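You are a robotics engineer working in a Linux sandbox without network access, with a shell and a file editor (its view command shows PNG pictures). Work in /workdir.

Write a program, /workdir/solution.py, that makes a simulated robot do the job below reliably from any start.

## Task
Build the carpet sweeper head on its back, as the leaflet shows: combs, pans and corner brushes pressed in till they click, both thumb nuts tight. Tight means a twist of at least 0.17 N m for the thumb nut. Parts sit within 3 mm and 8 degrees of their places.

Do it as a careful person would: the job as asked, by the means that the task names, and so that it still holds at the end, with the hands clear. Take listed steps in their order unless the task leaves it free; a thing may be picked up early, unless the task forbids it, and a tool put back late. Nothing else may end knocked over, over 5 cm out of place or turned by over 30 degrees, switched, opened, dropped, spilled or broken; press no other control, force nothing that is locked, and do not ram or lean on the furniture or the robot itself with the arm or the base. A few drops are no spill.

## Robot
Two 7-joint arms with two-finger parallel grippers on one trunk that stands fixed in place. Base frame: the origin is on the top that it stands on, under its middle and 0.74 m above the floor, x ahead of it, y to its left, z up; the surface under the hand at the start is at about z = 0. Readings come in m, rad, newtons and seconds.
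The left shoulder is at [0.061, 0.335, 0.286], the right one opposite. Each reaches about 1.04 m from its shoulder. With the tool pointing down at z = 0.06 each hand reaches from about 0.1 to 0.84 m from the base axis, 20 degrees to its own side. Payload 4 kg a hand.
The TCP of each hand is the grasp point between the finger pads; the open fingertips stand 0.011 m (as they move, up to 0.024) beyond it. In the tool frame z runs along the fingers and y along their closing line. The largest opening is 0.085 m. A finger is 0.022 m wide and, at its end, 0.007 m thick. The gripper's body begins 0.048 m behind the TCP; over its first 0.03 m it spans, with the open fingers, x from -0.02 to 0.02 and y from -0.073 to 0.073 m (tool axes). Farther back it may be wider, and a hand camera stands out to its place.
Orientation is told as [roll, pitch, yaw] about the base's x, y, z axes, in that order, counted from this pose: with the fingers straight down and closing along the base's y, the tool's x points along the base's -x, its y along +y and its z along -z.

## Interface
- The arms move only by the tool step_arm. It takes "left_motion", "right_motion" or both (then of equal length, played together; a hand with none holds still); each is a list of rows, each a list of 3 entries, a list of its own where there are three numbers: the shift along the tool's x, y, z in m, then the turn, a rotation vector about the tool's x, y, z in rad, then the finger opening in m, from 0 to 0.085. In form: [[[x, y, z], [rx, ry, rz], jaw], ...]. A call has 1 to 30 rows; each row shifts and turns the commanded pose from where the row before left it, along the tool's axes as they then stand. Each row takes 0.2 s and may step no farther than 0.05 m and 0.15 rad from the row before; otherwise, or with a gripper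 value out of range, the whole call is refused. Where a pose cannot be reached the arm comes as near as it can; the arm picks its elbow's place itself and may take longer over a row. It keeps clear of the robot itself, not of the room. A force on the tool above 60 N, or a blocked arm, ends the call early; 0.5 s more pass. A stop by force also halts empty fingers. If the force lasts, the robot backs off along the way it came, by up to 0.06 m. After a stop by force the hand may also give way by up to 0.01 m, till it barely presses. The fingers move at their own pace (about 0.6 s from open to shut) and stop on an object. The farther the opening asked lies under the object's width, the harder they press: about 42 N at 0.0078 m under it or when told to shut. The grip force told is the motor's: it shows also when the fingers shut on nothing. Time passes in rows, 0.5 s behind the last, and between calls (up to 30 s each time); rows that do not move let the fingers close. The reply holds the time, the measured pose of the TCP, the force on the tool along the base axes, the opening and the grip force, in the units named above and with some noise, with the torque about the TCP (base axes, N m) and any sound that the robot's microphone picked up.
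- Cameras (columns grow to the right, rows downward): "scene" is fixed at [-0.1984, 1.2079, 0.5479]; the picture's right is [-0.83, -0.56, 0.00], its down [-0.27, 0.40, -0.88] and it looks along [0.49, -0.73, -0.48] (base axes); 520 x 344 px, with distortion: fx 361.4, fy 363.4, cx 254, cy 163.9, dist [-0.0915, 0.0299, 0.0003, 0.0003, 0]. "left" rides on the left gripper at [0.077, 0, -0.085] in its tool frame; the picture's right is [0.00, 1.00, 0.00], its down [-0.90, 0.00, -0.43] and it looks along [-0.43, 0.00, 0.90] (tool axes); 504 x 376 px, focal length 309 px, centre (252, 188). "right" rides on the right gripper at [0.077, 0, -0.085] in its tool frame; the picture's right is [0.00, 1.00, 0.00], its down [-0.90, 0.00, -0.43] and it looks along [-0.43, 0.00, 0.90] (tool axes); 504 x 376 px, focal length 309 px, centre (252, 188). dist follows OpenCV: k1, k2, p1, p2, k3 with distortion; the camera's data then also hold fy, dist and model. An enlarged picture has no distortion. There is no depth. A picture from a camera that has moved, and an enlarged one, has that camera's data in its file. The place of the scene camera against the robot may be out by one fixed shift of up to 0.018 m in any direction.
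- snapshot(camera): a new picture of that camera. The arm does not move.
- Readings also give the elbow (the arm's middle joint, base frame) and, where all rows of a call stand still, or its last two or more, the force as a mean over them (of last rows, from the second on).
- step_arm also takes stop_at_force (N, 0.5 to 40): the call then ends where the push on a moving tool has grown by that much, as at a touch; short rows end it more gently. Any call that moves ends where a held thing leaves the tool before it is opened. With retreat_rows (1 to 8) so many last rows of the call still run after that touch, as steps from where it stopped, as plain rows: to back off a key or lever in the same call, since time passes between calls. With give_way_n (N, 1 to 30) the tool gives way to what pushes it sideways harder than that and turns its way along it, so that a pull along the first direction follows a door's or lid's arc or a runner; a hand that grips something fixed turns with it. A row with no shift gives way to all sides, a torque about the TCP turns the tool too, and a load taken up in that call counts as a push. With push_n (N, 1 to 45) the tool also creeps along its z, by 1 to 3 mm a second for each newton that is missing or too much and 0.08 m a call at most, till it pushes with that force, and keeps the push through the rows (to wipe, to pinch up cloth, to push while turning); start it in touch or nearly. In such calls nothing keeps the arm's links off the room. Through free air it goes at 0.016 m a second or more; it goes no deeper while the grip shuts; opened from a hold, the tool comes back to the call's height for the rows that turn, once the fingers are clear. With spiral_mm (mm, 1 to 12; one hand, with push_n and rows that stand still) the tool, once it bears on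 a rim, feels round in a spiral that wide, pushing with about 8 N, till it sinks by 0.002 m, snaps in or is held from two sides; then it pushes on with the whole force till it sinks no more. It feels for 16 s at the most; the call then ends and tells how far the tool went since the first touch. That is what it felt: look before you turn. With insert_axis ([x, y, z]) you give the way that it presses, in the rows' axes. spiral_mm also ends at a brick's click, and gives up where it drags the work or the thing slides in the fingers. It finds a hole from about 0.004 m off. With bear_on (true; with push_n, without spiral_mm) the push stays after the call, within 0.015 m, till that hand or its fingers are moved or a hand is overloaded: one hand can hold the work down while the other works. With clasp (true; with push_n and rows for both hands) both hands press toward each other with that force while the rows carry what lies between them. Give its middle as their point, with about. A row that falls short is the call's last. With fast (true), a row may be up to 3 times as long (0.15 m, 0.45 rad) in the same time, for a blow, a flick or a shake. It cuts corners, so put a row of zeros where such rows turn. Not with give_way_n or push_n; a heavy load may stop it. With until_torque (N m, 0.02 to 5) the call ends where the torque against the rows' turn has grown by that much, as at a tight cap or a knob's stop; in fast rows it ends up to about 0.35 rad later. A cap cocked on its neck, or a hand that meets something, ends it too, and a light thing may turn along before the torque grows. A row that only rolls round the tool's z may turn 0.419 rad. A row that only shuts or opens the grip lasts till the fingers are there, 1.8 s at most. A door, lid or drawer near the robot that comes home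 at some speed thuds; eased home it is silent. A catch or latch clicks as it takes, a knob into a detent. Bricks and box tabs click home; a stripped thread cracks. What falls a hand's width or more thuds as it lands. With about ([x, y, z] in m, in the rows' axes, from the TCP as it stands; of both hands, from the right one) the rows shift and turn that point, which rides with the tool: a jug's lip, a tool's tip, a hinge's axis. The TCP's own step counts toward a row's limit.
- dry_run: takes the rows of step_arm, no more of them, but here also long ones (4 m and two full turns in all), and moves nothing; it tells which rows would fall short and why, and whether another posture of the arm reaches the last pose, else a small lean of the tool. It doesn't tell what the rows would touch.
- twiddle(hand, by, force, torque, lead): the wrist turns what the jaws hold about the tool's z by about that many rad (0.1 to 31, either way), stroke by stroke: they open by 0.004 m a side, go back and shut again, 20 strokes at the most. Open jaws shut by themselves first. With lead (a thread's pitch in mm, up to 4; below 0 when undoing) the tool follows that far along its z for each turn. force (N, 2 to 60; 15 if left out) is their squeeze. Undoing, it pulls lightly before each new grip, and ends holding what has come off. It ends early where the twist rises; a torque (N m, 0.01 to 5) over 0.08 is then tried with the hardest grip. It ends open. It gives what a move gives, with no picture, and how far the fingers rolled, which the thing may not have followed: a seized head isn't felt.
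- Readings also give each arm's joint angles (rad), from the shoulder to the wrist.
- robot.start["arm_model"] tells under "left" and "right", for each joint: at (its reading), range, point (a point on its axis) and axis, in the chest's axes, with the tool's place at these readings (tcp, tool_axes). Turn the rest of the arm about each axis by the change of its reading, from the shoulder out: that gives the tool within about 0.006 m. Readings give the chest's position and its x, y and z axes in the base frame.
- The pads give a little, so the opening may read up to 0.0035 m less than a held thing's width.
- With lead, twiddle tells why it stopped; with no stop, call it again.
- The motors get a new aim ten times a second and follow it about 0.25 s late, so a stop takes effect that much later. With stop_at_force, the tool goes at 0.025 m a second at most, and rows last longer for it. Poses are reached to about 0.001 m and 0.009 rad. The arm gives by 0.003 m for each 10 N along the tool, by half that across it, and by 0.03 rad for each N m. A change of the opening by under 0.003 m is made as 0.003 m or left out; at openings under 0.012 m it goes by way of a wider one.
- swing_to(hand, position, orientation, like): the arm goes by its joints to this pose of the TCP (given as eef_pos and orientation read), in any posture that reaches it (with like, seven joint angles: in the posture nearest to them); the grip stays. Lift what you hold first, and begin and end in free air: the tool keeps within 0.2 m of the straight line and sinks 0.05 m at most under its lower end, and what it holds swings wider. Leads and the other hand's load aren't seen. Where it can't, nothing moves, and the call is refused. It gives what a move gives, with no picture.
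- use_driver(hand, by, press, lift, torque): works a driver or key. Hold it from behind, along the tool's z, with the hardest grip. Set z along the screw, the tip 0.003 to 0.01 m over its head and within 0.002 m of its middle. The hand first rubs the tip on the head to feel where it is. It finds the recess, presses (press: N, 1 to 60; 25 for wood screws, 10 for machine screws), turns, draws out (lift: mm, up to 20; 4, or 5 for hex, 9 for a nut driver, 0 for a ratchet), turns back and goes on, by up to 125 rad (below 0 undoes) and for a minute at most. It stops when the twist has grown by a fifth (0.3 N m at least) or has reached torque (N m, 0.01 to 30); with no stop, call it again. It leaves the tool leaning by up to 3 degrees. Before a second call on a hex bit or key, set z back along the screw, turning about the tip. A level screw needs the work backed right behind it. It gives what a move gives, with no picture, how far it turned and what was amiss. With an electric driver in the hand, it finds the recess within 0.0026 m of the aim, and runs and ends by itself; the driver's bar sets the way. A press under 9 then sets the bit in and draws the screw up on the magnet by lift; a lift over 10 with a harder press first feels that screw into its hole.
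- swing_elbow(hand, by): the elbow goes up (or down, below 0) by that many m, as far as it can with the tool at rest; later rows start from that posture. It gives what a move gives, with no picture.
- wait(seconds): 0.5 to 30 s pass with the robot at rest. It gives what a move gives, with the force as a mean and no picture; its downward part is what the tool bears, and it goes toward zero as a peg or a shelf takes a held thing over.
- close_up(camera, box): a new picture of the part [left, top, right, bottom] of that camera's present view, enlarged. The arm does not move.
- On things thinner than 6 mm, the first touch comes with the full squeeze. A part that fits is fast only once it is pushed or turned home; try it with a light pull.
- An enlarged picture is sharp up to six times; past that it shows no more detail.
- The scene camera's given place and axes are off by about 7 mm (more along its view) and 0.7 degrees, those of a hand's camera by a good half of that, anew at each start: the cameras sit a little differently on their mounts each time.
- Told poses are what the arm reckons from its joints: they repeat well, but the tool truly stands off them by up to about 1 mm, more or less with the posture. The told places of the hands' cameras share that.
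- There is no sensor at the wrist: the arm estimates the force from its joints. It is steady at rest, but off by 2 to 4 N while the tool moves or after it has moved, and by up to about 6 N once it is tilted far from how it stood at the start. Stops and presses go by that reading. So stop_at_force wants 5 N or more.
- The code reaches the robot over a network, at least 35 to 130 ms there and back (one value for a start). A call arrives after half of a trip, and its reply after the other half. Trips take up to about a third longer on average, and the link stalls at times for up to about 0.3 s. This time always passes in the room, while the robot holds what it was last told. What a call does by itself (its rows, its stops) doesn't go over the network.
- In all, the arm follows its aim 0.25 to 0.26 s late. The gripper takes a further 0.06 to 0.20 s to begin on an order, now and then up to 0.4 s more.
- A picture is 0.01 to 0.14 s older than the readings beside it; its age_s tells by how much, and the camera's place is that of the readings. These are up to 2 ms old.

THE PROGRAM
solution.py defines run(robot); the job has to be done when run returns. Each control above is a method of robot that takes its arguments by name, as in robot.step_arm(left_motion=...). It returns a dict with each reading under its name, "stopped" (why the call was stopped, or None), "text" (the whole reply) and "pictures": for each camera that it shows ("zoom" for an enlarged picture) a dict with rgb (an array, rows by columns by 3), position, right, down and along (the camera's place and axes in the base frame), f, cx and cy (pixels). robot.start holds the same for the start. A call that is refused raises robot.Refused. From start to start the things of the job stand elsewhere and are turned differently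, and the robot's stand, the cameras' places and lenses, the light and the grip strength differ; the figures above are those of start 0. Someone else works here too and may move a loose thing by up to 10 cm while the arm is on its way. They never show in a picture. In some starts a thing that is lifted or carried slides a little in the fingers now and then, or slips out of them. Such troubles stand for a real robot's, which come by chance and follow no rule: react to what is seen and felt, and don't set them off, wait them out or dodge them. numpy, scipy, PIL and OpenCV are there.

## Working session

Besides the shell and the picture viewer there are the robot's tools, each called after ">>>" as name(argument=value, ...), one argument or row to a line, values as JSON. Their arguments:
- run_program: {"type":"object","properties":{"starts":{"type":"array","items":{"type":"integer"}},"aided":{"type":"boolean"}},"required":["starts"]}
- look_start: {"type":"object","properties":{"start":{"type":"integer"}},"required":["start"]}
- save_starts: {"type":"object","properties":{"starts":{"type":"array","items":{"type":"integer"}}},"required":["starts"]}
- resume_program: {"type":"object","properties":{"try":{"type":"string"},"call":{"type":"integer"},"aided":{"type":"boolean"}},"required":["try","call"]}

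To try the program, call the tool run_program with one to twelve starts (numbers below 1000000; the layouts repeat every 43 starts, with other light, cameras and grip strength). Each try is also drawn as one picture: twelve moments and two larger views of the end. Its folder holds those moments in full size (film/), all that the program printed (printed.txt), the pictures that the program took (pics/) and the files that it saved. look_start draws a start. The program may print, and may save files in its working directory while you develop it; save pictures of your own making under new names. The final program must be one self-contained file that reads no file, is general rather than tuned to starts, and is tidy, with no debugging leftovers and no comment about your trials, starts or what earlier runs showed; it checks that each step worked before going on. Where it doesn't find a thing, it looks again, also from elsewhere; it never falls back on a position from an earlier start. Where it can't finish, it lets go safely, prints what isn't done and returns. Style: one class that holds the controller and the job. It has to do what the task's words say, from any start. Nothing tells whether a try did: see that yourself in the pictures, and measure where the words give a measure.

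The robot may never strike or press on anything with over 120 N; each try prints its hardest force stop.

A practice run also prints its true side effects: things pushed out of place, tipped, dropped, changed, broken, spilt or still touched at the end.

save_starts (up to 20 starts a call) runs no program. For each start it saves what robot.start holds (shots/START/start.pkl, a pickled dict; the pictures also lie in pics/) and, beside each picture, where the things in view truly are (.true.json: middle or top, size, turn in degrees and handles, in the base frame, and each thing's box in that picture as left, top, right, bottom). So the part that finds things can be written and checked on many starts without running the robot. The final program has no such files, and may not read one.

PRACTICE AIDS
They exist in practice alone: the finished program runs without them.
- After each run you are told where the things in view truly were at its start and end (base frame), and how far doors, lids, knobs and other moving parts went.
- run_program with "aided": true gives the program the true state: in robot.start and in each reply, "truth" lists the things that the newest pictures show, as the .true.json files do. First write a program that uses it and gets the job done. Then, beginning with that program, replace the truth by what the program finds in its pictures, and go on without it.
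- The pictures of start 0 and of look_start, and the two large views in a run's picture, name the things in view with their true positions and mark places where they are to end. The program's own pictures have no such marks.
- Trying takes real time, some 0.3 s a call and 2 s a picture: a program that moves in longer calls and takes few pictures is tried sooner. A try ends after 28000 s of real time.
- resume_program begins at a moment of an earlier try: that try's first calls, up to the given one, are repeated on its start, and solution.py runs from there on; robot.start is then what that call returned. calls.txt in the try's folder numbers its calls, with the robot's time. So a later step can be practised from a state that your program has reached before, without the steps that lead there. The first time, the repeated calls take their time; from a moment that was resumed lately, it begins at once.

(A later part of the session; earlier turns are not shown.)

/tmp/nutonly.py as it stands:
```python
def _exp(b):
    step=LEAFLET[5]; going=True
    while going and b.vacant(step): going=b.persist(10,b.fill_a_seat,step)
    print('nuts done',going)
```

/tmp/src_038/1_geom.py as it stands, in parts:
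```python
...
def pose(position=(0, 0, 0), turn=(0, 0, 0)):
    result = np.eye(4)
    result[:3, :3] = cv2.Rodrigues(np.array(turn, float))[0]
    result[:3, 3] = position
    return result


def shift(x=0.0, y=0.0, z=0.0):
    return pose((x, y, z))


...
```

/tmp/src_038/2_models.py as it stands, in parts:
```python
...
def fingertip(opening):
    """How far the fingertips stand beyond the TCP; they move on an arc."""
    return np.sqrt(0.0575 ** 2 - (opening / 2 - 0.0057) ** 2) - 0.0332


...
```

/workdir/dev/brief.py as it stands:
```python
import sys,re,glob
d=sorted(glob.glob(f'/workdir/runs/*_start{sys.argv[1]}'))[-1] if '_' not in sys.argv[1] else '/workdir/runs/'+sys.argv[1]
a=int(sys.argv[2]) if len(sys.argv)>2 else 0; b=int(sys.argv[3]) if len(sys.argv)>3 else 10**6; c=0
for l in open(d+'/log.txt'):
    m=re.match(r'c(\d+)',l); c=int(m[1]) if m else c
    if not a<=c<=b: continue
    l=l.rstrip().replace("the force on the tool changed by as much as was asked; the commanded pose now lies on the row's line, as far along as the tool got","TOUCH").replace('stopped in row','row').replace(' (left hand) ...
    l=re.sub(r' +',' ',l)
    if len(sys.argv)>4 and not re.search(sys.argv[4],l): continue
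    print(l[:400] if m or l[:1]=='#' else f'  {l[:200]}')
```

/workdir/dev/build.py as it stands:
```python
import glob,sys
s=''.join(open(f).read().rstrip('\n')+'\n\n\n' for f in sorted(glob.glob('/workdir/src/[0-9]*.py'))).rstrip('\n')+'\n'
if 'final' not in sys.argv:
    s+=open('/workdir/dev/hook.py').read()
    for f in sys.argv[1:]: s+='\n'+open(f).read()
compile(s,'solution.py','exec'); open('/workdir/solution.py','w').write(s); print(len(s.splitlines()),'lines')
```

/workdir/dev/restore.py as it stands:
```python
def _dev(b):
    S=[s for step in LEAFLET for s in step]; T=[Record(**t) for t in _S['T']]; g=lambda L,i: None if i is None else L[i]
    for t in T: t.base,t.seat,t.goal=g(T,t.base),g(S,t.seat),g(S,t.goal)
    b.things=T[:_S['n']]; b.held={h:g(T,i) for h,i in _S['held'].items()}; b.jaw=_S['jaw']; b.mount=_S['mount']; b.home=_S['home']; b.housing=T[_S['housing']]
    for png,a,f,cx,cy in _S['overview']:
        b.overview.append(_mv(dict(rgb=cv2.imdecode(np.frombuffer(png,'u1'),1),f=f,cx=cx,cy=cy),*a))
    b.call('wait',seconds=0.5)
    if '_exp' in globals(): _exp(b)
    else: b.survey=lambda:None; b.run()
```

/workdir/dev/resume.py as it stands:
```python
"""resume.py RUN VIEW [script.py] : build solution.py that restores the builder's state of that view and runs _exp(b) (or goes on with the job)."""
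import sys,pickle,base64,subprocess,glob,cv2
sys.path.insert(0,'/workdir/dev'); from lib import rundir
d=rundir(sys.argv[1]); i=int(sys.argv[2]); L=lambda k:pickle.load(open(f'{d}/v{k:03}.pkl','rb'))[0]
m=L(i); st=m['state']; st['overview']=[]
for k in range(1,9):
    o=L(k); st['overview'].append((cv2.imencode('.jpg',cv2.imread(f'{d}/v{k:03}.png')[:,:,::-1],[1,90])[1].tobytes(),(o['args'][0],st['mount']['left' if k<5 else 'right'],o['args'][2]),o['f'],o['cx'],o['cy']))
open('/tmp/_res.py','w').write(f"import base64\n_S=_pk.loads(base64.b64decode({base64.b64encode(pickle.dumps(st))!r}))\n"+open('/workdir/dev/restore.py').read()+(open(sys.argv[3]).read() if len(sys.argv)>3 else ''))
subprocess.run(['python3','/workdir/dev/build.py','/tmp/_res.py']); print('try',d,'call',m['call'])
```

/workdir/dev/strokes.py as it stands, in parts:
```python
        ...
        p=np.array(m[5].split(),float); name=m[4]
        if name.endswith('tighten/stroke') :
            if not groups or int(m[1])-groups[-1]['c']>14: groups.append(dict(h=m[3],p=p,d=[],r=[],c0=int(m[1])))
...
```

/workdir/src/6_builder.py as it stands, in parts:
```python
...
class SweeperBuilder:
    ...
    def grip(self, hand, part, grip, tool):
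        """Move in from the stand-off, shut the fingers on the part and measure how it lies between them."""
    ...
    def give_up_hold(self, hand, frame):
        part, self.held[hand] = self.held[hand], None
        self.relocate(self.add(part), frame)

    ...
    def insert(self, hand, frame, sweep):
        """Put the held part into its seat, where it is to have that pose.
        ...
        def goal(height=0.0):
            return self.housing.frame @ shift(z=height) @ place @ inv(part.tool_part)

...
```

```bash
cd /workdir; cat > /tmp/e.py <<'E'
import sys; sys.path.insert(0,'dev'); from ed import sub
sub(6,
"        nut.frame[:3, 3], ready[:2, 3] = frame[:3, 3], frame[:2, 3]\n",
"        nut.frame[:3, 3] = frame[:3, 3]\n        ready[:2, 3] = np.clip(ready[:2, 3], frame[:2, 3] - 0.002, frame[:2, 3] + 0.002)\n",
"shift(*(ready - self.housing.frame @ nut.goal.place)[:2, 3]) @ self.housing.frame)\n        nut.lost, nut.frame = False, self.housing.frame @ nut.goal.place\n",
"shift(*(nut.frame - place)[:2, 3]) @ self.housing.frame)\n        nut.lost, nut.frame = False, self.housing.frame @ nut.goal.place\n",
"        self.give_up_hold(hand, pose((ready @ nut.tool_part)[:3, 3]))\n        ready[:3, 3], nut.lost = (*nut.frame[:2, 3], nut.goal.place[2, 3] + fingertip(grip.width) + 0.005), True\n",
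"        place = self.housing.frame @ nut.goal.place\n        self.give_up_hold(hand, pose((ready @ nut.tool_part)[:3, 3]))\n        ready[:3, 3], nut.lost = (*nut.frame[:2, 3], nut.goal.place[2, 3] + fingertip(grip.width) + 0.005), True\n",
"turn back to the ready pose well over the guard, and grip the nut where it is seen.","turn back well over the guard, and grip anew: at the ready pose, which follows the nut.")
E
python3 /tmp/e.py; python3 dev/resume.py 038_start45 124 /tmp/nutonly.py
```

```text
2208 lines
try /workdir/runs/038_start45 call 784
```

>>> resume_program(
  try="/workdir/runs/038_start45",
  call=784,
  aided=true,
)

```text
start 45: the program ran to its end; ended at 1712 s after 157 calls; force stops 0; side effects: none; picture: runs/040_start45/film.png
truly, at the start (base frame, m): sweeper housing middle [0.276, 0.24, 0.03], turned 97.0 degrees; brush roller middle [0.218, 0.529, 0.028], turned -84.0 degrees; wheel guard middle [0.413, 0.008, 0.004], turned -97.0 degrees; brush roller middle [0.29, 0.537, 0.028], turned -84.0 degrees; wheel guard middle [0.403, -0.059, 0.004], turned -82.0 degrees; sweeper wheel middle [0.225, 0.002, 0.03], turned -93.0 degrees; sweeper wheel middle [0.223, -0.05, 0.03], turned -93.0 degrees; sweeper wheel middle [0.22, -0.102, 0.03], turned -93.0 degrees; sweeper wheel middle [0.217, -0.154, 0.03], turned -93.0 degrees; brush comb middle [0.437, 0.349, 0.019], turned -89.0 degrees; dust pan middle [0.374, 0.606, 0.02], turned -97.0 degrees; thumb nut middle [0.652, -0.14, 0.005], turned 32.0 degrees; brush comb middle [0.458, 0.154, 0.019], turned -83.0 degrees; dust pan middle [0.459, 0.592, 0.02], turned -98.0 degrees; thumb nut middle [0.6, -0.005, 0.005], turned -13.0 degrees; corner brush middle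 [0.419, -0.219, 0.01], turned -132.0 degrees
truly, at the end (base frame, m): sweeper housing middle [0.273, 0.241, 0.03], turned 93.0 degrees; brush roller middle [0.295, 0.242, 0.04], turned 93.0 degrees; wheel guard middle [0.278, 0.141, 0.048], turned -87.0 degrees; brush roller middle [0.25, 0.239, 0.04], turned 93.0 degrees; wheel guard middle [0.268, 0.341, 0.048], turned 93.0 degrees; sweeper wheel middle [0.227, 0.138, 0.04], turned -87.0 degrees; sweeper wheel middle [0.33, 0.143, 0.04], turned -86.0 degrees; sweeper wheel middle [0.319, 0.343, 0.04], turned -87.0 degrees; sweeper wheel middle [0.215, 0.337, 0.04], turned -87.0 degrees; brush comb middle [0.32, 0.244, 0.023], turned 93.0 degrees; dust pan middle [0.197, 0.237, 0.024], turned -87.0 degrees; thumb nut middle [0.278, 0.141, 0.057], turned -85.0 degrees; brush comb middle [0.226, 0.239, 0.023], turned -87.0 degrees; dust pan middle [0.349, 0.245, 0.024], turned 93.0 degrees; thumb nut middle [0.268, 0.341, 0.057], turned 32.0 degrees; corner brush middle [0.419, -0.219, 0.01], turned -132.0 degrees
# nuts done True
 real 716
```

```bash
cd /workdir; python3 dev/brief.py 040_start45 | cut -c1-200 | sed 's/insert\///; s/tighten\///' | grep -v "bear\|set_jaw\|view\|settle" | head -100
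```

```text
c1 t1380 r _dev n0 [269.7 324.6 179.6] F [0.0, -1.2, -0.27] o24.8 g54
c3 t1382 r take_aim/travel n3 [269.4 324.8 178.2] F [0.5, -0.5, -0.7] o24.8 g54
   fit ? q0.91 [ 0.3 -0.1 -0. ] [-0. -0.9 0. ]
   fit housing mask q0.85 [-1.2 0.5 0.8] [-0. -0. -0.2]
   fit housing q0.92 [ 0.9 0.2 -0.3] [-0.1 0. 0.2]
   fit housing mask q0.85 [-1.2 0.5 0.8] [-0. -0. -0.2]
   fit housing q0.92 [ 0.9 0.2 -0.3] [-0.1 0. 0.2]
c5 t1386 r _exp/take_aim n6 [269.3 325.1 90.9] F [1.4, -1.4, -0.6] o24.8 g54
   fit ? q0.93 [ 0.1 0. -0.1] [-0. -0.3 -0. ]
   fit housing q0.88 [-0.1 0.2 0.3] [-0. -0. 0.]
   fit housing q0.87 [-0. 0.2 0. ] [ 0. -0. 0.]
c10 t1390 r _lw/lower/touch_down n3 [269.8 325.9 90.9] F [1.17, -1.63, 0.71] o24.8 g54
c11 t1392 r lower/touch_down/feel n10 [269.7 325.8 85.6] F [0.8, -2.1, -0.2] o24.8 g54 row 7: TOUCH
c13 t1411 r _lw/lower n2 [270.8 322.5 83. ] F [0.63, -1.43, 4.79] o24.3 g53 the right tool went since the first touch: [0.0011, -0.003, -0.0003]
# lower nut True [ 0.8 -3.2 4.7]
c16 t1422 r stroke n27 [271.3 322.5 81.3] F [4.0, -3.4, 13.3] o23.2 g54
c19 t1429 r turn_back n19 [268.2 321.5 86.7] F [1.0, -1.4, 0.2] o32.1 g0
   fit nut q0.93 [-0.4 -0.1 0.5] [-0.1 -0.1 -0. ]
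c24 t1438 r stroke n27 [270.9 323.7 80. ] F [-0.8, -7.0, 16.8] o23.2 g54
c27 t1446 r turn_back n19 [269.1 321.2 88.8] F [0.6, -1.0, -0.4] o32.1 g0
   fit nut q0.89 [ 0.3 1.3 -0.5] [-0.1 -0.1 0. ]
c32 t1456 r stroke n27 [270.1 323.5 80.5] F [-0.7, -5.0, 14.1] o23.2 g54
c35 t1463 r turn_back n19 [270.7 322. 87. ] F [1.3, -1.5, -0.2] o32.1 g0
   fit nut q0.92 [-0.5 0.1 -0.1] [-0.1 -0. 0. ]
c40 t1473 r stroke n27 [269.5 323.6 79.9] F [-1.6, -5.1, 12.8] o23.2 g54
c43 t1480 r turn_back n19 [271.2 320.5 86.8] F [0.5, -2.4, 1.9] o32.1 g0
   fit nut q0.93 [-0.1 -0.1 -0.5] [-0.1 -0.1 -0. ]
c48 t1492 r stroke n27 [270.3 325.3 80.3] F [-1.1, -6.1, 14.2] o23.2 g54
c51 t1499 r turn_back n19 [270.4 320.8 85.4] F [1.3, -1.3, 0.3] o32.1 g0
   fit nut q0.96 [ 0.5 1.9 -0.1] [-0. -0.1 -0. ]
c56 t1509 r stroke n27 [269.2 325.2 80.5] F [-1.9, -5.2, 14.9] o23.2 g54
c59 t1517 r turn_back n19 [270.1 321.6 85.7] F [1.0, -1.7, -0.7] o32.1 g0
   fit nut q0.90 [-0.9 0.1 -0.7] [-0. -0.2 -0. ]
c64 t1527 r stroke n27 [268.6 326.9 80.7] F [-2.6, -2.7, 15.2] o23.2 g54
c67 t1534 r turn_back n19 [272.2 321. 86.4] F [-0.1, -1.9, -0.2] o32.1 g0
   fit nut q0.91 [ 0.6 1.4 -0.2] [-0.1 -0. 0. ]
c72 t1544 r stroke n27 [268.7 327.7 79.5] F [-2.0, -5.1, 15.5] o23.2 g54
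c75 t1551 r turn_back n19 [271.8 322.2 86.8] F [0.6, -0.4, 0.4] o32.1 g0
   fit nut q0.89 [-0.2 1.2 -0.6] [-0.1 -0.1 -0. ]
c80 t1565 r stroke n27 [268.8 328.9 79.8] F [-2.3, -4.0, 15.6] o23.2 g54
c83 t1572 r turn_back n18 [271.1 322.6 86.3] F [0.8, -1.6, -0.4] o32.1 g0
   fit nut q0.96 [-0.1 1. -0.4] [-0. -0. -0.]
c88 t1582 r stroke n27 [269.7 329.7 80.4] F [-2.0, -5.5, 15.3] o23.2 g54
c91 t1589 r turn_back n19 [271.1 325.5 86.7] F [0.3, -1.8, 0.0] o32.1 g0
   fit nut q0.90 [ 0.4 0.9 -0.6] [-0.1 -0.1 0. ]
c96 t1600 r stroke n27 [269.5 330.6 80.1] F [-3.1, -4.9, 16.0] o23.2 g54
c99 t1607 r turn_back n19 [270.2 326.1 88.2] F [-0.1, -1.3, 0.7] o32.1 g0
   fit nut q0.91 [-0.5 0.8 -0.3] [-0.2 -0.1 -0. ]
c104 t1618 r stroke n27 [269.1 331.8 79.6] F [-1.0, -1.7, 13.6] o23.2 g54
c107 t1625 r turn_back n19 [270.9 326.3 85.9] F [0.3, -1.1, -0.4] o32.1 g0
   fit nut q0.91 [ 0.3 1.3 -0.4] [-0.1 -0.2 0. ]
c112 t1635 r stroke n27 [269.8 334.1 80. ] F [-2.8, -3.1, 13.0] o23.2 g54
c115 t1642 r turn_back n18 [270.2 327.3 86.5] F [-0.3, -2.2, -0.1] o32.1 g0
   fit nut q0.95 [ 0.7 2.7 -0.3] [-0.1 -0.1 -0. ]
c120 t1652 r stroke n27 [270. 335.1 80. ] F [-2.1, -6.3, 14.7] o23.2 g54
c123 t1660 r turn_back n19 [270.6 331. 87.7] F [1.4, -1.4, 0.0] o32.1 g0
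   fit nut q0.90 [-0.4 0.6 -0.5] [-0.1 -0.1 0. ]
c128 t1669 r stroke n27 [270.2 336.1 79.8] F [-0.6, -3.7, 14.2] o23.2 g53
c131 t1676 r turn_back n18 [270.7 331. 86.5] F [0.6, -1.5, 0.3] o32.1 g0
   fit nut q0.98 [ 0.5 1.4 -0. ] [-0.1 -0.1 -0. ]
c136 t1686 r stroke n27 [269.7 336.8 79.5] F [0.4, -1.1, 1.1] o23.2 g54 row 26: the torque grew by the amount asked
c139 t1693 r turn_back n17 [270.5 335.4 92.1] F [1.4, -2.5, 0.6] o32.1 g0
   fit nut q0.97 [-0.3 0.3 -0.5] [-0.1 -0.1 -0. ]
c144 t1698 r stroke n25 [269.8 335.9 81.1] F [0.3, 0.8, 0.5] o24.3 g54 row 3: the torque grew by the amount asked
c147 t1702 r turn_back n3 [270.3 335.3 93.6] F [0.5, -0.5, 0.5] o31.6 g0
   fit nut q0.98 [-1.1 -0.6 0.1] [-0.1 -0.1 0. ]
c152 t1707 r stroke n25 [269.7 339.1 80. ] F [0.1, -1.3, 0.9] o24.0 g54 row 4: the torque grew by the amount asked
c155 t1711 r release/back_off n5 [270. 338. 124.7] F [-0.2, -2.1, 0.0] o32.4 g0
c156 t1712 r confirm/back_off n3 [271. 336.3 184.3] F [0.5, -2.0, 0.5] o85.3 g0
   fit housing mask q0.83 [-9.4 2.5 0.6] [ 0. 0. -4.6]
   fit housing q0.84 [ 0.8 0.2 -0.3] [-0.1 0. 0.1]
   fit housing mask q0.81 [-9.4 2.4 0.6] [ 0. 0. -4.6]
   fit housing q0.84 [ 0.8 0.3 -0.3] [-0.1 0. 0.1]
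   fit nut q0.97 [-0. 0. -0.3] [ 0. -0.2 0. ]
# nuts done True
  END 716 cpu 9
```

```bash
cd /workdir; cat dev/slim.sh; rm -rf runs/034_* ; for s in 48 50 52 53 54 59 63 64 80; do rm -rf runs/038_start$s; done; bash dev/slim.sh; python3 dev/build.py dev/x_log.py; rm -rf /tmp/src_041; cp -r src /tmp/src_041; du -sh .
```

```text
#!/bin/bash
rm -rf /workdir/runs/*/pics; du -sh /workdir/runs
532M	/workdir/runs
2218 lines
586M	.
```

>>> run_program(
  starts=[86,87,88,89,90,92,94,98,100,101,103,122],
  aided=true,
)

```text
start 86: the program ran to its end; ended at 1721 s after 998 calls; force stops 0; side effects: none; picture: runs/041_start86/film.png
truly, at the start (base frame, m): sweeper housing middle [0.207, 0.581, 0.03], turned -177.0 degrees; brush roller middle [0.189, 0.816, 0.028], turned -65.0 degrees; wheel guard middle [0.443, 0.157, 0.004], turned 112.0 degrees; brush roller middle [0.254, 0.846, 0.028], turned -65.0 degrees; wheel guard middle [0.37, 0.324, 0.004], turned 5.0 degrees; sweeper wheel middle [0.218, 0.421, 0.03], turned -105.0 degrees; sweeper wheel middle [0.205, 0.371, 0.03], turned -105.0 degrees; sweeper wheel middle [0.191, 0.321, 0.03], turned -105.0 degrees; sweeper wheel middle [0.176, 0.271, 0.03], turned -105.0 degrees; brush comb middle [0.417, 0.662, 0.005], turned 94.0 degrees; dust pan middle [0.37, 0.86, 0.02], turned -87.0 degrees; thumb nut middle [0.41, 0.011, 0.005], turned -70.0 degrees; brush comb middle [0.467, 0.421, 0.019], turned -111.0 degrees; dust pan middle [0.55, 0.826, 0.02], turned 162.0 degrees; corner brush middle [0.293, 0.246, 0.01], turned -56.0 degrees; corner brush middle [0.28, 0.352, 0.01], turned -96.0 degrees
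truly, at the end (base frame, m): sweeper housing middle [0.203, 0.589, 0.03], turned -166.0 degrees; brush roller middle [0.198, 0.611, 0.04], turned -166.0 degrees; wheel guard middle [0.301, 0.613, 0.048], turned -166.0 degrees; brush roller middle [0.209, 0.568, 0.04], turned -166.0 degrees; wheel guard middle [0.107, 0.564, 0.048], turned -166.0 degrees; sweeper wheel middle [0.093, 0.615, 0.04], turned 13.0 degrees; sweeper wheel middle [0.12, 0.515, 0.04], turned 14.0 degrees; sweeper wheel middle [0.314, 0.563, 0.04], turned 14.0 degrees; sweeper wheel middle [0.289, 0.664, 0.04], turned 14.0 degrees; brush comb middle [0.215, 0.544, 0.023], turned 14.0 degrees; dust pan middle [0.221, 0.516, 0.024], turned 14.0 degrees; thumb nut middle [0.3, 0.614, 0.057], turned 144.0 degrees; brush comb middle [0.192, 0.635, 0.023], turned -166.0 degrees; dust pan middle [0.185, 0.663, 0.024], turned -166.0 degrees; thumb nut middle [0.106, 0.565, 0.057], turned -100.0 degrees; corner brush middle [0.354, 0.544, 0.054], turned -47.0 degrees
# Trouble: the brush is not in its place.
# FOUND brush v136-139 table zrow [0. 0. 1.] ([1.0, 0.0, -1.0], 0.01, 0)
# The sweeper head is built.
 real 3085

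start 87: the program ran to its end; ended at 1749 s after 989 calls; force stops 0; side effects: none; picture: runs/041_start87/film.png
truly, at the start (base frame, m): sweeper housing middle [0.268, 0.157, 0.03], turned 90.0 degrees; brush roller middle [0.157, 0.439, 0.028], turned -86.0 degrees; wheel guard middle [0.56, -0.195, 0.004], turned 1.0 degrees; brush roller middle [0.229, 0.443, 0.028], turned -86.0 degrees; wheel guard middle [0.332, -0.173, 0.004], turned 6.0 degrees; sweeper wheel middle [0.249, -0.031, 0.03], turned -93.0 degrees; sweeper wheel middle [0.246, -0.083, 0.03], turned -93.0 degrees; sweeper wheel middle [0.244, -0.135, 0.03], turned -93.0 degrees; sweeper wheel middle [0.24, -0.187, 0.03], turned -93.0 degrees; brush comb middle [0.439, 0.291, 0.019], turned -76.0 degrees; dust pan middle [0.34, 0.427, 0.02], turned -99.0 degrees; thumb nut middle [0.473, -0.397, 0.005], turned -67.0 degrees; brush comb middle [0.439, 0.037, 0.005], turned -113.0 degrees; dust pan middle [0.522, 0.492, 0.02], turned -157.0 degrees; thumb nut middle [0.462, -0.276, 0.005], turned -84.0 degrees; corner brush middle [0.244, -0.282, 0.01], turned 88.0 degrees
truly, at the end (base frame, m): sweeper housing middle [0.266, 0.166, 0.03], turned 89.0 degrees; brush roller middle [0.288, 0.165, 0.04], turned 90.0 degrees; wheel guard middle [0.266, 0.265, 0.048], turned 89.0 degrees; brush roller middle [0.243, 0.166, 0.04], turned 90.0 degrees; wheel guard middle [0.265, 0.065, 0.048], turned 89.0 degrees; sweeper wheel middle [0.213, 0.065, 0.04], turned -90.0 degrees; sweeper wheel middle [0.214, 0.266, 0.04], turned -91.0 degrees; sweeper wheel middle [0.317, 0.065, 0.04], turned -90.0 degrees; sweeper wheel middle [0.319, 0.265, 0.04], turned -90.0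 degrees; brush comb middle [0.313, 0.165, 0.023], turned -91.0 degrees; dust pan middle [0.19, 0.166, 0.024], turned -91.0 degrees; thumb nut middle [0.267, 0.266, 0.057], turned 122.0 degrees; brush comb middle [0.219, 0.166, 0.023], turned 89.0 degrees; dust pan middle [0.341, 0.165, 0.024], turned 89.0 degrees; thumb nut middle [0.265, 0.066, 0.057], turned 105.0 degrees; corner brush middle [0.184, 0.031, 0.054], turned -24.0 degrees
# Trouble: the guard is not in its place.
# FOUND guard v70-73 table zrow [0. 0. 1.] ([-0.0, -0.0, -0.0], 0.004, 0)
# Trouble: the brush is not seen between the fingers.
# The sweeper head is built.
 real 3181

start 88: the program ran to its end; ended at 1843 s after 1029 calls; force stops 0; side effects: none; picture: runs/041_start88/film.png
truly, at the start (base frame, m): sweeper housing middle [0.276, 0.24, 0.03], turned 97.0 degrees; brush roller middle [0.218, 0.529, 0.028], turned -84.0 degrees; wheel guard middle [0.413, 0.008, 0.004], turned -97.0 degrees; brush roller middle [0.29, 0.537, 0.028], turned -84.0 degrees; wheel guard middle [0.403, -0.059, 0.004], turned -82.0 degrees; sweeper wheel middle [0.225, 0.002, 0.03], turned -93.0 degrees; sweeper wheel middle [0.223, -0.05, 0.03], turned -93.0 degrees; brush comb middle [0.437, 0.349, 0.019], turned -89.0 degrees; dust pan middle [0.374, 0.606, 0.02], turned -97.0 degrees; thumb nut middle [0.652, -0.14, 0.005], turned 32.0 degrees; brush comb middle [0.458, 0.154, 0.019], turned -83.0 degrees; dust pan middle [0.459, 0.592, 0.02], turned -98.0 degrees; thumb nut middle [0.6, -0.005, 0.005], turned -13.0 degrees; corner brush middle [0.419, -0.219, 0.01], turned -132.0 degrees; corner brush middle [0.552, -0.149, 0.01], turned -99.0 degrees; corner brush middle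 [0.353, -0.189, 0.01], turned -36.0 degrees
truly, at the end (base frame, m): sweeper housing middle [0.266, 0.233, 0.03], turned 96.0 degrees; brush roller middle [0.288, 0.236, 0.04], turned 96.0 degrees; wheel guard middle [0.277, 0.134, 0.048], turned -84.0 degrees; brush roller middle [0.243, 0.231, 0.04], turned 96.0 degrees; wheel guard middle [0.254, 0.333, 0.048], turned -84.0 degrees; sweeper wheel middle [0.225, 0.127, 0.04], turned -83.0 degrees; sweeper wheel middle [0.203, 0.326, 0.04], turned -84.0 degrees; sweeper wheel middle [0.306, 0.338, 0.04], turned -84.0 degrees; sweeper wheel middle [0.329, 0.139, 0.04], turned -84.0 degrees; brush comb middle [0.312, 0.238, 0.023], turned 96.0 degrees; dust pan middle [0.19, 0.225, 0.024], turned -84.0 degrees; thumb nut middle [0.255, 0.332, 0.057], turned -136.0 degrees; brush comb middle [0.219, 0.228, 0.023], turned -84.0 degrees; dust pan middle [0.341, 0.241, 0.024], turned -84.0 degrees; thumb nut middle [0.277, 0.133, 0.057], turned 70.0 degrees; corner brush middle [0.331, 0.376, 0.054], turned 80.0 degrees
# Trouble: the brush is not in its place.
# FOUND brush v148-151 table zrow [0. 0. 1.] None
# The sweeper head is built.
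 real 3142

start 89: the program ran to its end; ended at 1779 s after 1006 calls; force stops 0; side effects: none; picture: runs/041_start89/film.png
truly, at the start (base frame, m): sweeper housing middle [0.274, 0.61, 0.03], turned -88.0 degrees; brush roller middle [0.192, 0.936, 0.028], turned -90.0 degrees; wheel guard middle [0.325, 0.355, 0.004], turned -86.0 degrees; brush roller middle [0.264, 0.936, 0.028], turned -90.0 degrees; wheel guard middle [0.504, 0.303, 0.004], turned 39.0 degrees; sweeper wheel middle [0.183, 0.418, 0.03], turned -89.0 degrees; sweeper wheel middle [0.184, 0.366, 0.03], turned -89.0 degrees; sweeper wheel middle [0.185, 0.314, 0.03], turned -89.0 degrees; sweeper wheel middle [0.184, 0.262, 0.03], turned -89.0 degrees; brush comb middle [0.092, 0.653, 0.005], turned -75.0 degrees; dust pan middle [0.052, 0.87, 0.02], turned -94.0 degrees; thumb nut middle [0.176, 0.056, 0.005], turned 140.0 degrees; brush comb middle [0.415, 0.495, 0.019], turned -90.0 degrees; dust pan middle [0.355, 0.888, 0.02], turned -89.0 degrees; thumb nut middle [0.465, 0.143, 0.005], turned 51.0 degrees; corner brush middle [0.319, 0.411, 0.01], turned -97.0 degrees
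truly, at the end (base frame, m): sweeper housing middle [0.272, 0.612, 0.03], turned -87.0 degrees; brush roller middle [0.294, 0.613, 0.04], turned -87.0 degrees; wheel guard middle [0.267, 0.712, 0.048], turned -87.0 degrees; brush roller middle [0.249, 0.612, 0.04], turned -87.0 degrees; wheel guard middle [0.275, 0.512, 0.048], turned 93.0 degrees; sweeper wheel middle [0.225, 0.509, 0.04], turned -87.0 degrees; sweeper wheel middle [0.215, 0.71, 0.04], turned -87.0 degrees; sweeper wheel middle [0.328, 0.515, 0.04], turned -88.0 degrees; sweeper wheel middle [0.319, 0.714, 0.04], turned -87.0 degrees; brush comb middle [0.225, 0.61, 0.023], turned -87.0 degrees; dust pan middle [0.196, 0.609, 0.024], turned 93.0 degrees; thumb nut middle [0.267, 0.712, 0.057], turned -107.0 degrees; brush comb middle [0.319, 0.614, 0.023], turned -87.0 degrees; dust pan middle [0.347, 0.616, 0.024], turned -87.0 degrees; thumb nut middle [0.276, 0.512, 0.057], turned 168.0 degrees; corner brush middle [0.186, 0.743, 0.054], turned 9.0 degrees
# Trouble: the pan is not in its place.
# FOUND pan v24-27 table zrow [0. 0. 1.] ([0.0, 1.0, -0.0], 0.02, 0)
# Trouble: the fingers met something at the roller.
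# Trouble: the guard slipped out of the left hand.
# FOUND guard v81-84 table zrow [0. 0. 1.] ([1.0, 1.0, -0.0], 0.004, 0)
# The sweeper head is built.
 real 3159

start 90: the program ran to its end; ended at 2168 s after 1193 calls; force stops 0; side effects: none; picture: runs/041_start90/film.png
truly, at the start (base frame, m): sweeper housing middle [0.268, 0.235, 0.03], turned -91.0 degrees; brush roller middle [0.078, 0.547, 0.028], turned -93.0 degrees; wheel guard middle [0.03, 0.18, 0.004], turned -169.0 degrees; brush roller middle [0.15, 0.543, 0.028], turned -93.0 degrees; wheel guard middle [0.205, -0.225, 0.004], turned -96.0 degrees; sweeper wheel middle [0.181, -0.098, 0.03], turned -92.0 degrees; sweeper wheel middle [0.178, -0.15, 0.03], turned -92.0 degrees; brush comb middle [0.394, 0.368, 0.019], turned -90.0 degrees; dust pan middle [0.274, 0.514, 0.02], turned -109.0 degrees; thumb nut middle [0.497, -0.086, 0.005], turned -113.0 degrees; brush comb middle [0.425, 0.088, 0.019], turned -89.0 degrees; dust pan middle [0.453, 0.586, 0.02], turned 123.0 degrees; thumb nut middle [0.547, -0.112, 0.005], turned 149.0 degrees; corner brush middle [0.372, -0.037, 0.01], turned -14.0 degrees; corner brush middle [0.362, -0.109, 0.01], turned 100.0 degrees; corner brush middle [0.429, -0.066, 0.01], turned -25.0 degrees
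truly, at the end (base frame, m): sweeper housing middle [0.265, 0.249, 0.03], turned -90.0 degrees; brush roller middle [0.287, 0.249, 0.04], turned -90.0 degrees; wheel guard middle [0.264, 0.15, 0.048], turned 89.0 degrees; brush roller middle [0.243, 0.25, 0.04], turned 90.0 degrees; wheel guard middle [0.266, 0.349, 0.048], turned -90.0 degrees; sweeper wheel middle [0.212, 0.149, 0.04], turned -90.0 degrees; sweeper wheel middle [0.213, 0.349, 0.04], turned -90.0 degrees; sweeper wheel middle [0.317, 0.349, 0.04], turned -90.0 degrees; sweeper wheel middle [0.317, 0.148, 0.04], turned 90.0 degrees; brush comb middle [0.218, 0.249, 0.023], turned 89.0 degrees; dust pan middle [0.189, 0.249, 0.024], turned -90.0 degrees; thumb nut middle [0.264, 0.149, 0.057], turned 3.0 degrees; brush comb middle [0.312, 0.248, 0.023], turned -90.0 degrees; dust pan middle [0.341, 0.248, 0.024], turned 90.0 degrees; thumb nut middle [0.266, 0.349, 0.057], turned -119.0 degrees; corner brush middle [0.344, 0.113, 0.054], turned 26.0 degrees
# FOUND roller v83-88 table zrow [0. 0. 1.] ([0.0, 0.0, -1.0], 0.021, 32)
# Trouble: the nut slipped out of the right hand.
# FOUND nut v111-114 table zrow [0. 0. 1.] ([1.0, -1.0, 0.0], 0.005, 0)
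# Trouble: the brush slipped out of the left hand.
# FOUND brush v185-188 table zrow [0. 1. 0.] ([1.0, 0.0, -0.0], 0.014, 90)
# The sweeper head is built.
 real 3655

start 92: the program ran to its end; ended at 1686 s after 936 calls; force stops 0; side effects: none; picture: runs/041_start92/film.png
truly, at the start (base frame, m): sweeper housing middle [0.33, 0.267, 0.03], turned -87.0 degrees; brush roller middle [0.281, 0.573, 0.028], turned -59.0 degrees; wheel guard middle [0.371, -0.053, 0.004], turned -141.0 degrees; brush roller middle [0.342, 0.61, 0.028], turned -59.0 degrees; wheel guard middle [0.295, -0.247, 0.004], turned 135.0 degrees; sweeper wheel middle [0.256, 0.06, 0.03], turned -90.0 degrees; sweeper wheel middle [0.256, 0.008, 0.03], turned -90.0 degrees; sweeper wheel middle [0.256, -0.044, 0.03], turned -90.0 degrees; sweeper wheel middle [0.254, -0.096, 0.03], turned -90.0 degrees; brush comb middle [0.465, 0.335, 0.019], turned -93.0 degrees; dust pan middle [0.532, 0.593, 0.02], turned 71.0 degrees; thumb nut middle [0.065, 0.17, 0.005], turned -30.0 degrees; brush comb middle [0.465, 0.145, 0.019], turned -90.0 degrees; dust pan middle [0.447, 0.55, 0.02], turned -90.0 degrees; thumb nut middle [0.544, -0.136, 0.005], turned 86.0 degrees; corner brush middle [0.131, 0.231, 0.01], turned 59.0 degrees
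truly, at the end (base frame, m): sweeper housing middle [0.331, 0.265, 0.03], turned -86.0 degrees; brush roller middle [0.353, 0.266, 0.04], turned 94.0 degrees; wheel guard middle [0.324, 0.364, 0.048], turned -86.0 degrees; brush roller middle [0.308, 0.263, 0.04], turned 94.0 degrees; wheel guard middle [0.338, 0.165, 0.048], turned -86.0 degrees; sweeper wheel middle [0.286, 0.161, 0.04], turned -86.0 degrees; sweeper wheel middle [0.272, 0.361, 0.04], turned -86.0 degrees; sweeper wheel middle [0.376, 0.368, 0.04], turned -87.0 degrees; sweeper wheel middle [0.389, 0.168, 0.04], turned -86.0 degrees; brush comb middle [0.378, 0.268, 0.023], turned -86.0 degrees; dust pan middle [0.406, 0.27, 0.024], turned 94.0 degrees; thumb nut middle [0.324, 0.364, 0.057], turned 7.0 degrees; brush comb middle [0.284, 0.261, 0.023], turned -86.0 degrees; dust pan middle [0.255, 0.26, 0.024], turned -86.0 degrees; thumb nut middle [0.337, 0.165, 0.057], turned -114.0 degrees; corner brush middle [0.42, 0.135, 0.054], turned -171.0 degrees
# The sweeper head is built.
 real 3141

start 94: the program ran to its end; ended at 1775 s after 1005 calls; force stops 0; side effects: none; picture: runs/041_start94/film.png
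truly, at the start (base frame, m): sweeper housing middle [0.277, 0.27, 0.03], turned -84.0 degrees; brush roller middle [0.15, 0.557, 0.028], turned -71.0 degrees; wheel guard middle [0.405, 0.018, 0.004], turned -90.0 degrees; brush roller middle [0.218, 0.58, 0.028], turned -71.0 degrees; wheel guard middle [0.585, -0.114, 0.004], turned 160.0 degrees; sweeper wheel middle [0.258, 0.038, 0.03], turned -94.0 degrees; sweeper wheel middle [0.255, -0.013, 0.03], turned -94.0 degrees; sweeper wheel middle [0.251, -0.065, 0.03], turned -94.0 degrees; sweeper wheel middle [0.247, -0.117, 0.03], turned -94.0 degrees; brush comb middle [0.477, 0.352, 0.019], turned -101.0 degrees; dust pan middle [0.355, 0.594, 0.02], turned -78.0 degrees; thumb nut middle [0.436, -0.046, 0.005], turned 48.0 degrees; brush comb middle [0.446, 0.145, 0.005], turned 84.0 degrees; dust pan middle [0.554, 0.628, 0.02], turned 56.0 degrees; thumb nut middle [0.155, 0.079, 0.005], turned -102.0 degrees; corner brush middle [0.39, -0.121, 0.01], turned -15.0 degrees
truly, at the end (base frame, m): sweeper housing middle [0.308, 0.274, 0.03], turned -86.0 degrees; brush roller middle [0.331, 0.275, 0.04], turned 94.0 degrees; wheel guard middle [0.302, 0.374, 0.048], turned -86.0 degrees; brush roller middle [0.286, 0.273, 0.04], turned 94.0 degrees; wheel guard middle [0.315, 0.174, 0.048], turned 94.0 degrees; sweeper wheel middle [0.367, 0.177, 0.04], turned -85.0 degrees; sweeper wheel middle [0.263, 0.171, 0.04], turned -87.0 degrees; sweeper wheel middle [0.25, 0.371, 0.04], turned -86.0 degrees; sweeper wheel middle [0.354, 0.377, 0.04], turned -86.0 degrees; brush comb middle [0.355, 0.277, 0.023], turned -86.0 degrees; dust pan middle [0.233, 0.269, 0.024], turned -86.0 degrees; thumb nut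 middle [0.302, 0.374, 0.057], turned -121.0 degrees; brush comb middle [0.262, 0.271, 0.023], turned -86.0 degrees; dust pan middle [0.384, 0.279, 0.024], turned 94.0 degrees; thumb nut middle [0.315, 0.174, 0.057], turned -114.0 degrees; corner brush middle [0.397, 0.145, 0.054], turned -21.0 degrees
# Trouble: the guard is not in its place.
# FOUND guard v76-79 table zrow [0. 0. 1.] ([-0.0, 0.0, -0.0], 0.004, 0)
# The sweeper head is built.
 real 3261

start 98: the program ran to its end; ended at 1639 s after 927 calls; force stops 0; side effects: none; picture: runs/041_start98/film.png
truly, at the start (base frame, m): sweeper housing middle [0.283, 0.15, 0.03], turned -80.0 degrees; brush roller middle [0.188, 0.479, 0.028], turned -94.0 degrees; wheel guard middle [0.387, -0.079, 0.004], turned -90.0 degrees; brush roller middle [0.26, 0.474, 0.028], turned -94.0 degrees; wheel guard middle [0.497, -0.15, 0.004], turned -93.0 degrees; sweeper wheel middle [0.219, -0.081, 0.03], turned -88.0 degrees; sweeper wheel middle [0.221, -0.133, 0.03], turned -88.0 degrees; sweeper wheel middle [0.223, -0.185, 0.03], turned -88.0 degrees; sweeper wheel middle [0.224, -0.237, 0.03], turned -88.0 degrees; brush comb middle [0.453, 0.25, 0.019], turned -74.0 degrees; dust pan middle [0.382, 0.485, 0.02], turned -88.0 degrees; thumb nut middle [0.381, -0.33, 0.005], turned -151.0 degrees; brush comb middle [0.466, 0.059, 0.005], turned 77.0 degrees; dust pan middle [0.513, 0.492, 0.02], turned 76.0 degrees; thumb nut middle [0.512, -0.269, 0.005], turned 107.0 degrees; corner brush middle [0.337, -0.266, 0.01], turned 98.0 degrees
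truly, at the end (base frame, m): sweeper housing middle [0.275, 0.159, 0.03], turned -86.0 degrees; brush roller middle [0.297, 0.161, 0.04], turned 94.0 degrees; wheel guard middle [0.267, 0.26, 0.048], turned -86.0 degrees; brush roller middle [0.253, 0.158, 0.04], turned 94.0 degrees; wheel guard middle [0.282, 0.059, 0.048], turned -86.0 degrees; sweeper wheel middle [0.215, 0.255, 0.04], turned -86.0 degrees; sweeper wheel middle [0.231, 0.055, 0.04], turned -86.0 degrees; sweeper wheel middle [0.319, 0.263, 0.04], turned -85.0 degrees; sweeper wheel middle [0.334, 0.063, 0.04], turned -85.0 degrees; brush comb middle [0.322, 0.163, 0.023], turned -86.0 degrees; dust pan middle [0.35, 0.165, 0.024], turned -86.0 degrees; thumb nut middle [0.268, 0.259, 0.057], turned 80.0 degrees; brush comb middle [0.228, 0.156, 0.023], turned 94.0 degrees; dust pan middle [0.199, 0.154, 0.024], turned 94.0 degrees; thumb nut middle [0.282, 0.06, 0.057], turned -129.0 degrees; corner brush middle [0.365, 0.031, 0.054], turned 138.0 degrees
# The sweeper head is built.
 real 3005

start 100: the program ran to its end; ended at 1615 s after 933 calls; force stops 0; side effects: none; picture: runs/041_start100/film.png
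truly, at the start (base frame, m): sweeper housing middle [0.3, -0.318, 0.03], turned -89.0 degrees; brush roller middle [0.211, -0.045, 0.028], turned -101.0 degrees; wheel guard middle [0.132, -0.801, 0.004], turned 84.0 degrees; brush roller middle [0.281, -0.058, 0.028], turned -101.0 degrees; wheel guard middle [0.358, -0.619, 0.004], turned 49.0 degrees; sweeper wheel middle [0.241, -0.562, 0.03], turned -90.0 degrees; sweeper wheel middle [0.241, -0.614, 0.03], turned -90.0 degrees; sweeper wheel middle [0.241, -0.666, 0.03], turned -90.0 degrees; sweeper wheel middle [0.239, -0.718, 0.03], turned -90.0 degrees; brush comb middle [0.43, -0.187, 0.019], turned -88.0 degrees; dust pan middle [0.362, -0.007, 0.02], turned -87.0 degrees; thumb nut middle [0.401, -0.5, 0.005], turned 89.0 degrees; brush comb middle [0.457, -0.464, 0.019], turned -87.0 degrees; dust pan middle [0.467, 0.028, 0.02], turned -94.0 degrees; thumb nut middle [0.499, -0.593, 0.005], turned -109.0 degrees; corner brush middle [0.158, -0.557, 0.01], turned 90.0 degrees
truly, at the end (base frame, m): sweeper housing middle [0.296, -0.316, 0.03], turned -91.0 degrees; brush roller middle [0.273, -0.315, 0.04], turned -91.0 degrees; wheel guard middle [0.293, -0.416, 0.048], turned 89.0 degrees; brush roller middle [0.318, -0.317, 0.04], turned -91.0 degrees; wheel guard middle [0.297, -0.216, 0.048], turned 88.0 degrees; sweeper wheel middle [0.242, -0.415, 0.04], turned -91.0 degrees; sweeper wheel middle [0.246, -0.215, 0.04], turned -92.0 degrees; sweeper wheel middle [0.345, -0.417, 0.04], turned -92.0 degrees; sweeper wheel middle [0.35, -0.217, 0.04], turned -91.0 degrees; brush comb middle [0.249, -0.315, 0.023], turned -91.0 degrees; dust pan middle [0.371, -0.318, 0.024], turned -91.0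 degrees; thumb nut middle [0.298, -0.216, 0.057], turned -133.0 degrees; dust pan middle [0.22, -0.314, 0.024], turned -91.0 degrees; thumb nut middle [0.294, -0.416, 0.057], turned 12.0 degrees; corner brush middle [0.213, -0.449, 0.054], turned 104.0 degrees; corner brush middle [0.219, -0.179, 0.054], turned 85.0 degrees
# Trouble: the fingers did not shut on the guard.
# The sweeper head is built.
 real 3071

start 101: the program ran to its end; ended at 1907 s after 1041 calls; force stops 0; side effects: none; picture: runs/041_start101/film.png
truly, at the start (base frame, m): sweeper housing middle [0.316, 0.23, 0.03], turned -91.0 degrees; brush roller middle [0.145, 0.533, 0.028], turned -58.0 degrees; wheel guard middle [0.411, 0.017, 0.004], turned 78.0 degrees; brush roller middle [0.206, 0.571, 0.028], turned -58.0 degrees; wheel guard middle [0.396, -0.087, 0.004], turned -91.0 degrees; sweeper wheel middle [0.154, 0.015, 0.03], turned -60.0 degrees; sweeper wheel middle [0.18, -0.03, 0.03], turned -60.0 degrees; sweeper wheel middle [0.206, -0.075, 0.03], turned -60.0 degrees; sweeper wheel middle [0.231, -0.12, 0.03], turned -60.0 degrees; brush comb middle [0.451, 0.34, 0.019], turned -83.0 degrees; dust pan middle [0.356, 0.528, 0.02], turned -124.0 degrees; thumb nut middle [0.31, -0.148, 0.005], turned -132.0 degrees; brush comb middle [0.462, 0.151, 0.019], turned -86.0 degrees; dust pan middle [0.52, 0.609, 0.02], turned 126.0 degrees; thumb nut middle [0.638, -0.024, 0.005], turned -8.0 degrees; corner brush middle [0.119, 0.171, 0.01], turned -113.0 degrees
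truly, at the end (base frame, m): sweeper housing middle [0.315, 0.226, 0.03], turned -90.0 degrees; brush roller middle [0.337, 0.226, 0.04], turned 90.0 degrees; wheel guard middle [0.315, 0.325, 0.048], turned 90.0 degrees; brush roller middle [0.292, 0.225, 0.04], turned 90.0 degrees; wheel guard middle [0.316, 0.125, 0.048], turned -90.0 degrees; sweeper wheel middle [0.264, 0.125, 0.04], turned -90.0 degrees; sweeper wheel middle [0.366, 0.326, 0.04], turned 90.0 degrees; sweeper wheel middle [0.367, 0.126, 0.04], turned 90.0 degrees; sweeper wheel middle [0.262, 0.325, 0.04], turned 90.0 degrees; brush comb middle [0.362, 0.226, 0.023], turned -90.0 degrees; dust pan middle [0.239, 0.225, 0.024], turned -90.0 degrees; thumb nut middle [0.316, 0.126, 0.057], turned -94.0 degrees; brush comb middle [0.268, 0.225, 0.023], turned -90.0 degrees; dust pan middle [0.391, 0.226, 0.024], turned 90.0 degrees; thumb nut middle [0.314, 0.326, 0.057], turned -179.0 degrees; corner brush middle [0.234, 0.36, 0.054], turned -108.0 degrees
# Trouble: the brush is not seen as it was gripped.
# Trouble: the brush is not in its place.
# FOUND brush v131-134 table zrow [ 0. -1.  0.] None
# The sweeper head is built.
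 real 3394

start 103: the program ran to its end; ended at 1726 s after 954 calls; force stops 0; side effects: none; picture: runs/041_start103/film.png
truly, at the start (base frame, m): sweeper housing middle [0.274, 0.268, 0.03], turned -98.0 degrees; brush roller middle [0.283, 0.548, 0.028], turned -94.0 degrees; wheel guard middle [0.38, 0.009, 0.004], turned -95.0 degrees; brush roller middle [0.355, 0.543, 0.028], turned -94.0 degrees; wheel guard middle [0.407, -0.074, 0.004], turned -88.0 degrees; sweeper wheel middle [0.249, 0.003, 0.03], turned -91.0 degrees; sweeper wheel middle [0.248, -0.049, 0.03], turned -91.0 degrees; sweeper wheel middle [0.247, -0.101, 0.03], turned -91.0 degrees; sweeper wheel middle [0.245, -0.153, 0.03], turned -91.0 degrees; brush comb middle [0.462, 0.339, 0.019], turned -95.0 degrees; dust pan middle [0.527, 0.619, 0.02], turned -156.0 degrees; thumb nut middle [0.396, 0.072, 0.005], turned 131.0 degrees; brush comb middle [0.46, 0.152, 0.019], turned -85.0 degrees; dust pan middle [0.128, 0.574, 0.02], turned -47.0 degrees; thumb nut middle [0.364, -0.148, 0.005], turned 167.0 degrees; corner brush middle [0.269, -0.238, 0.01], turned -46.0 degrees
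truly, at the end (base frame, m): sweeper housing middle [0.283, 0.267, 0.03], turned -104.0 degrees; brush roller middle [0.305, 0.262, 0.04], turned 76.0 degrees; wheel guard middle [0.259, 0.17, 0.048], turned -104.0 degrees; brush roller middle [0.261, 0.273, 0.04], turned 76.0 degrees; wheel guard middle [0.307, 0.364, 0.048], turned -104.0 degrees; sweeper wheel middle [0.208, 0.182, 0.04], turned -104.0 degrees; sweeper wheel middle [0.309, 0.157, 0.04], turned -103.0 degrees; sweeper wheel middle [0.357, 0.352, 0.04], turned -104.0 degrees; sweeper wheel middle [0.256, 0.376, 0.04], turned -104.0 degrees; brush comb middle [0.237, 0.279, 0.023], turned -104.0 degrees; dust pan middle [0.356, 0.249, 0.024], turned 76.0 degrees; thumb nut middle [0.259, 0.17, 0.057], turned 160.0 degrees; brush comb middle [0.328, 0.256, 0.023], turned -104.0 degrees; dust pan middle [0.209, 0.286, 0.024], turned -104.0 degrees; thumb nut middle [0.307, 0.364, 0.057], turned -22.0 degrees; corner brush middle [0.393, 0.379, 0.054], turned -1.0 degrees
# The sweeper head is built.
 real 3345

start 122: the program ran to its end; ended at 1805 s after 1024 calls; force stops 0; side effects: none; picture: runs/041_start122/film.png
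truly, at the start (base frame, m): sweeper housing middle [0.243, 0.234, 0.03], turned -89.0 degrees; brush roller middle [0.178, 0.581, 0.028], turned -112.0 degrees; wheel guard middle [0.597, -0.072, 0.004], turned 146.0 degrees; brush roller middle [0.245, 0.554, 0.028], turned -112.0 degrees; wheel guard middle [0.436, -0.047, 0.004], turned -92.0 degrees; sweeper wheel middle [0.251, 0.024, 0.03], turned -109.0 degrees; sweeper wheel middle [0.234, -0.025, 0.03], turned -109.0 degrees; sweeper wheel middle [0.218, -0.074, 0.03], turned -109.0 degrees; brush comb middle [0.435, 0.353, 0.005], turned -78.0 degrees; dust pan middle [0.377, 0.562, 0.02], turned -102.0 degrees; thumb nut middle [0.393, 0.013, 0.005], turned -100.0 degrees; brush comb middle [0.437, 0.152, 0.005], turned -113.0 degrees; dust pan middle [0.563, 0.575, 0.02], turned -131.0 degrees; thumb nut middle [0.436, -0.228, 0.005], turned 80.0 degrees; corner brush middle [0.376, -0.109, 0.01], turned -150.0 degrees; corner brush middle [0.318, -0.178, 0.01], turned -69.0 degrees
truly, at the end (base frame, m): sweeper housing middle [0.241, 0.226, 0.03], turned -90.0 degrees; brush roller middle [0.218, 0.226, 0.04], turned 90.0 degrees; wheel guard middle [0.241, 0.326, 0.048], turned -90.0 degrees; brush roller middle [0.263, 0.226, 0.04], turned 90.0 degrees; wheel guard middle [0.241, 0.126, 0.048], turned -90.0 degrees; sweeper wheel middle [0.189, 0.125, 0.04], turned -90.0 degrees; sweeper wheel middle [0.293, 0.125, 0.04], turned -90.0 degrees; sweeper wheel middle [0.189, 0.325, 0.04], turned -90.0 degrees; sweeper wheel middle [0.293, 0.325, 0.04], turned -90.0 degrees; brush comb middle [0.288, 0.226, 0.023], turned 90.0 degrees; dust pan middle [0.316, 0.226, 0.024], turned -90.0 degrees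; thumb nut middle [0.241, 0.326, 0.057], turned -44.0 degrees; brush comb middle [0.194, 0.226, 0.023], turned 90.0 degrees; dust pan middle [0.165, 0.226, 0.024], turned 90.0 degrees; thumb nut middle [0.241, 0.126, 0.057], turned -76.0 degrees; corner brush middle [0.161, 0.361, 0.054], turned 98.0 degrees
# Trouble: the fingers did not shut on the nut.
# Trouble: the nut is not in its place.
# FOUND nut v85-88 table zrow [0. 0. 1.] ([-0.0, 1.0, 0.0], 0.005, 0)
# The sweeper head is built.
 real 3375
```

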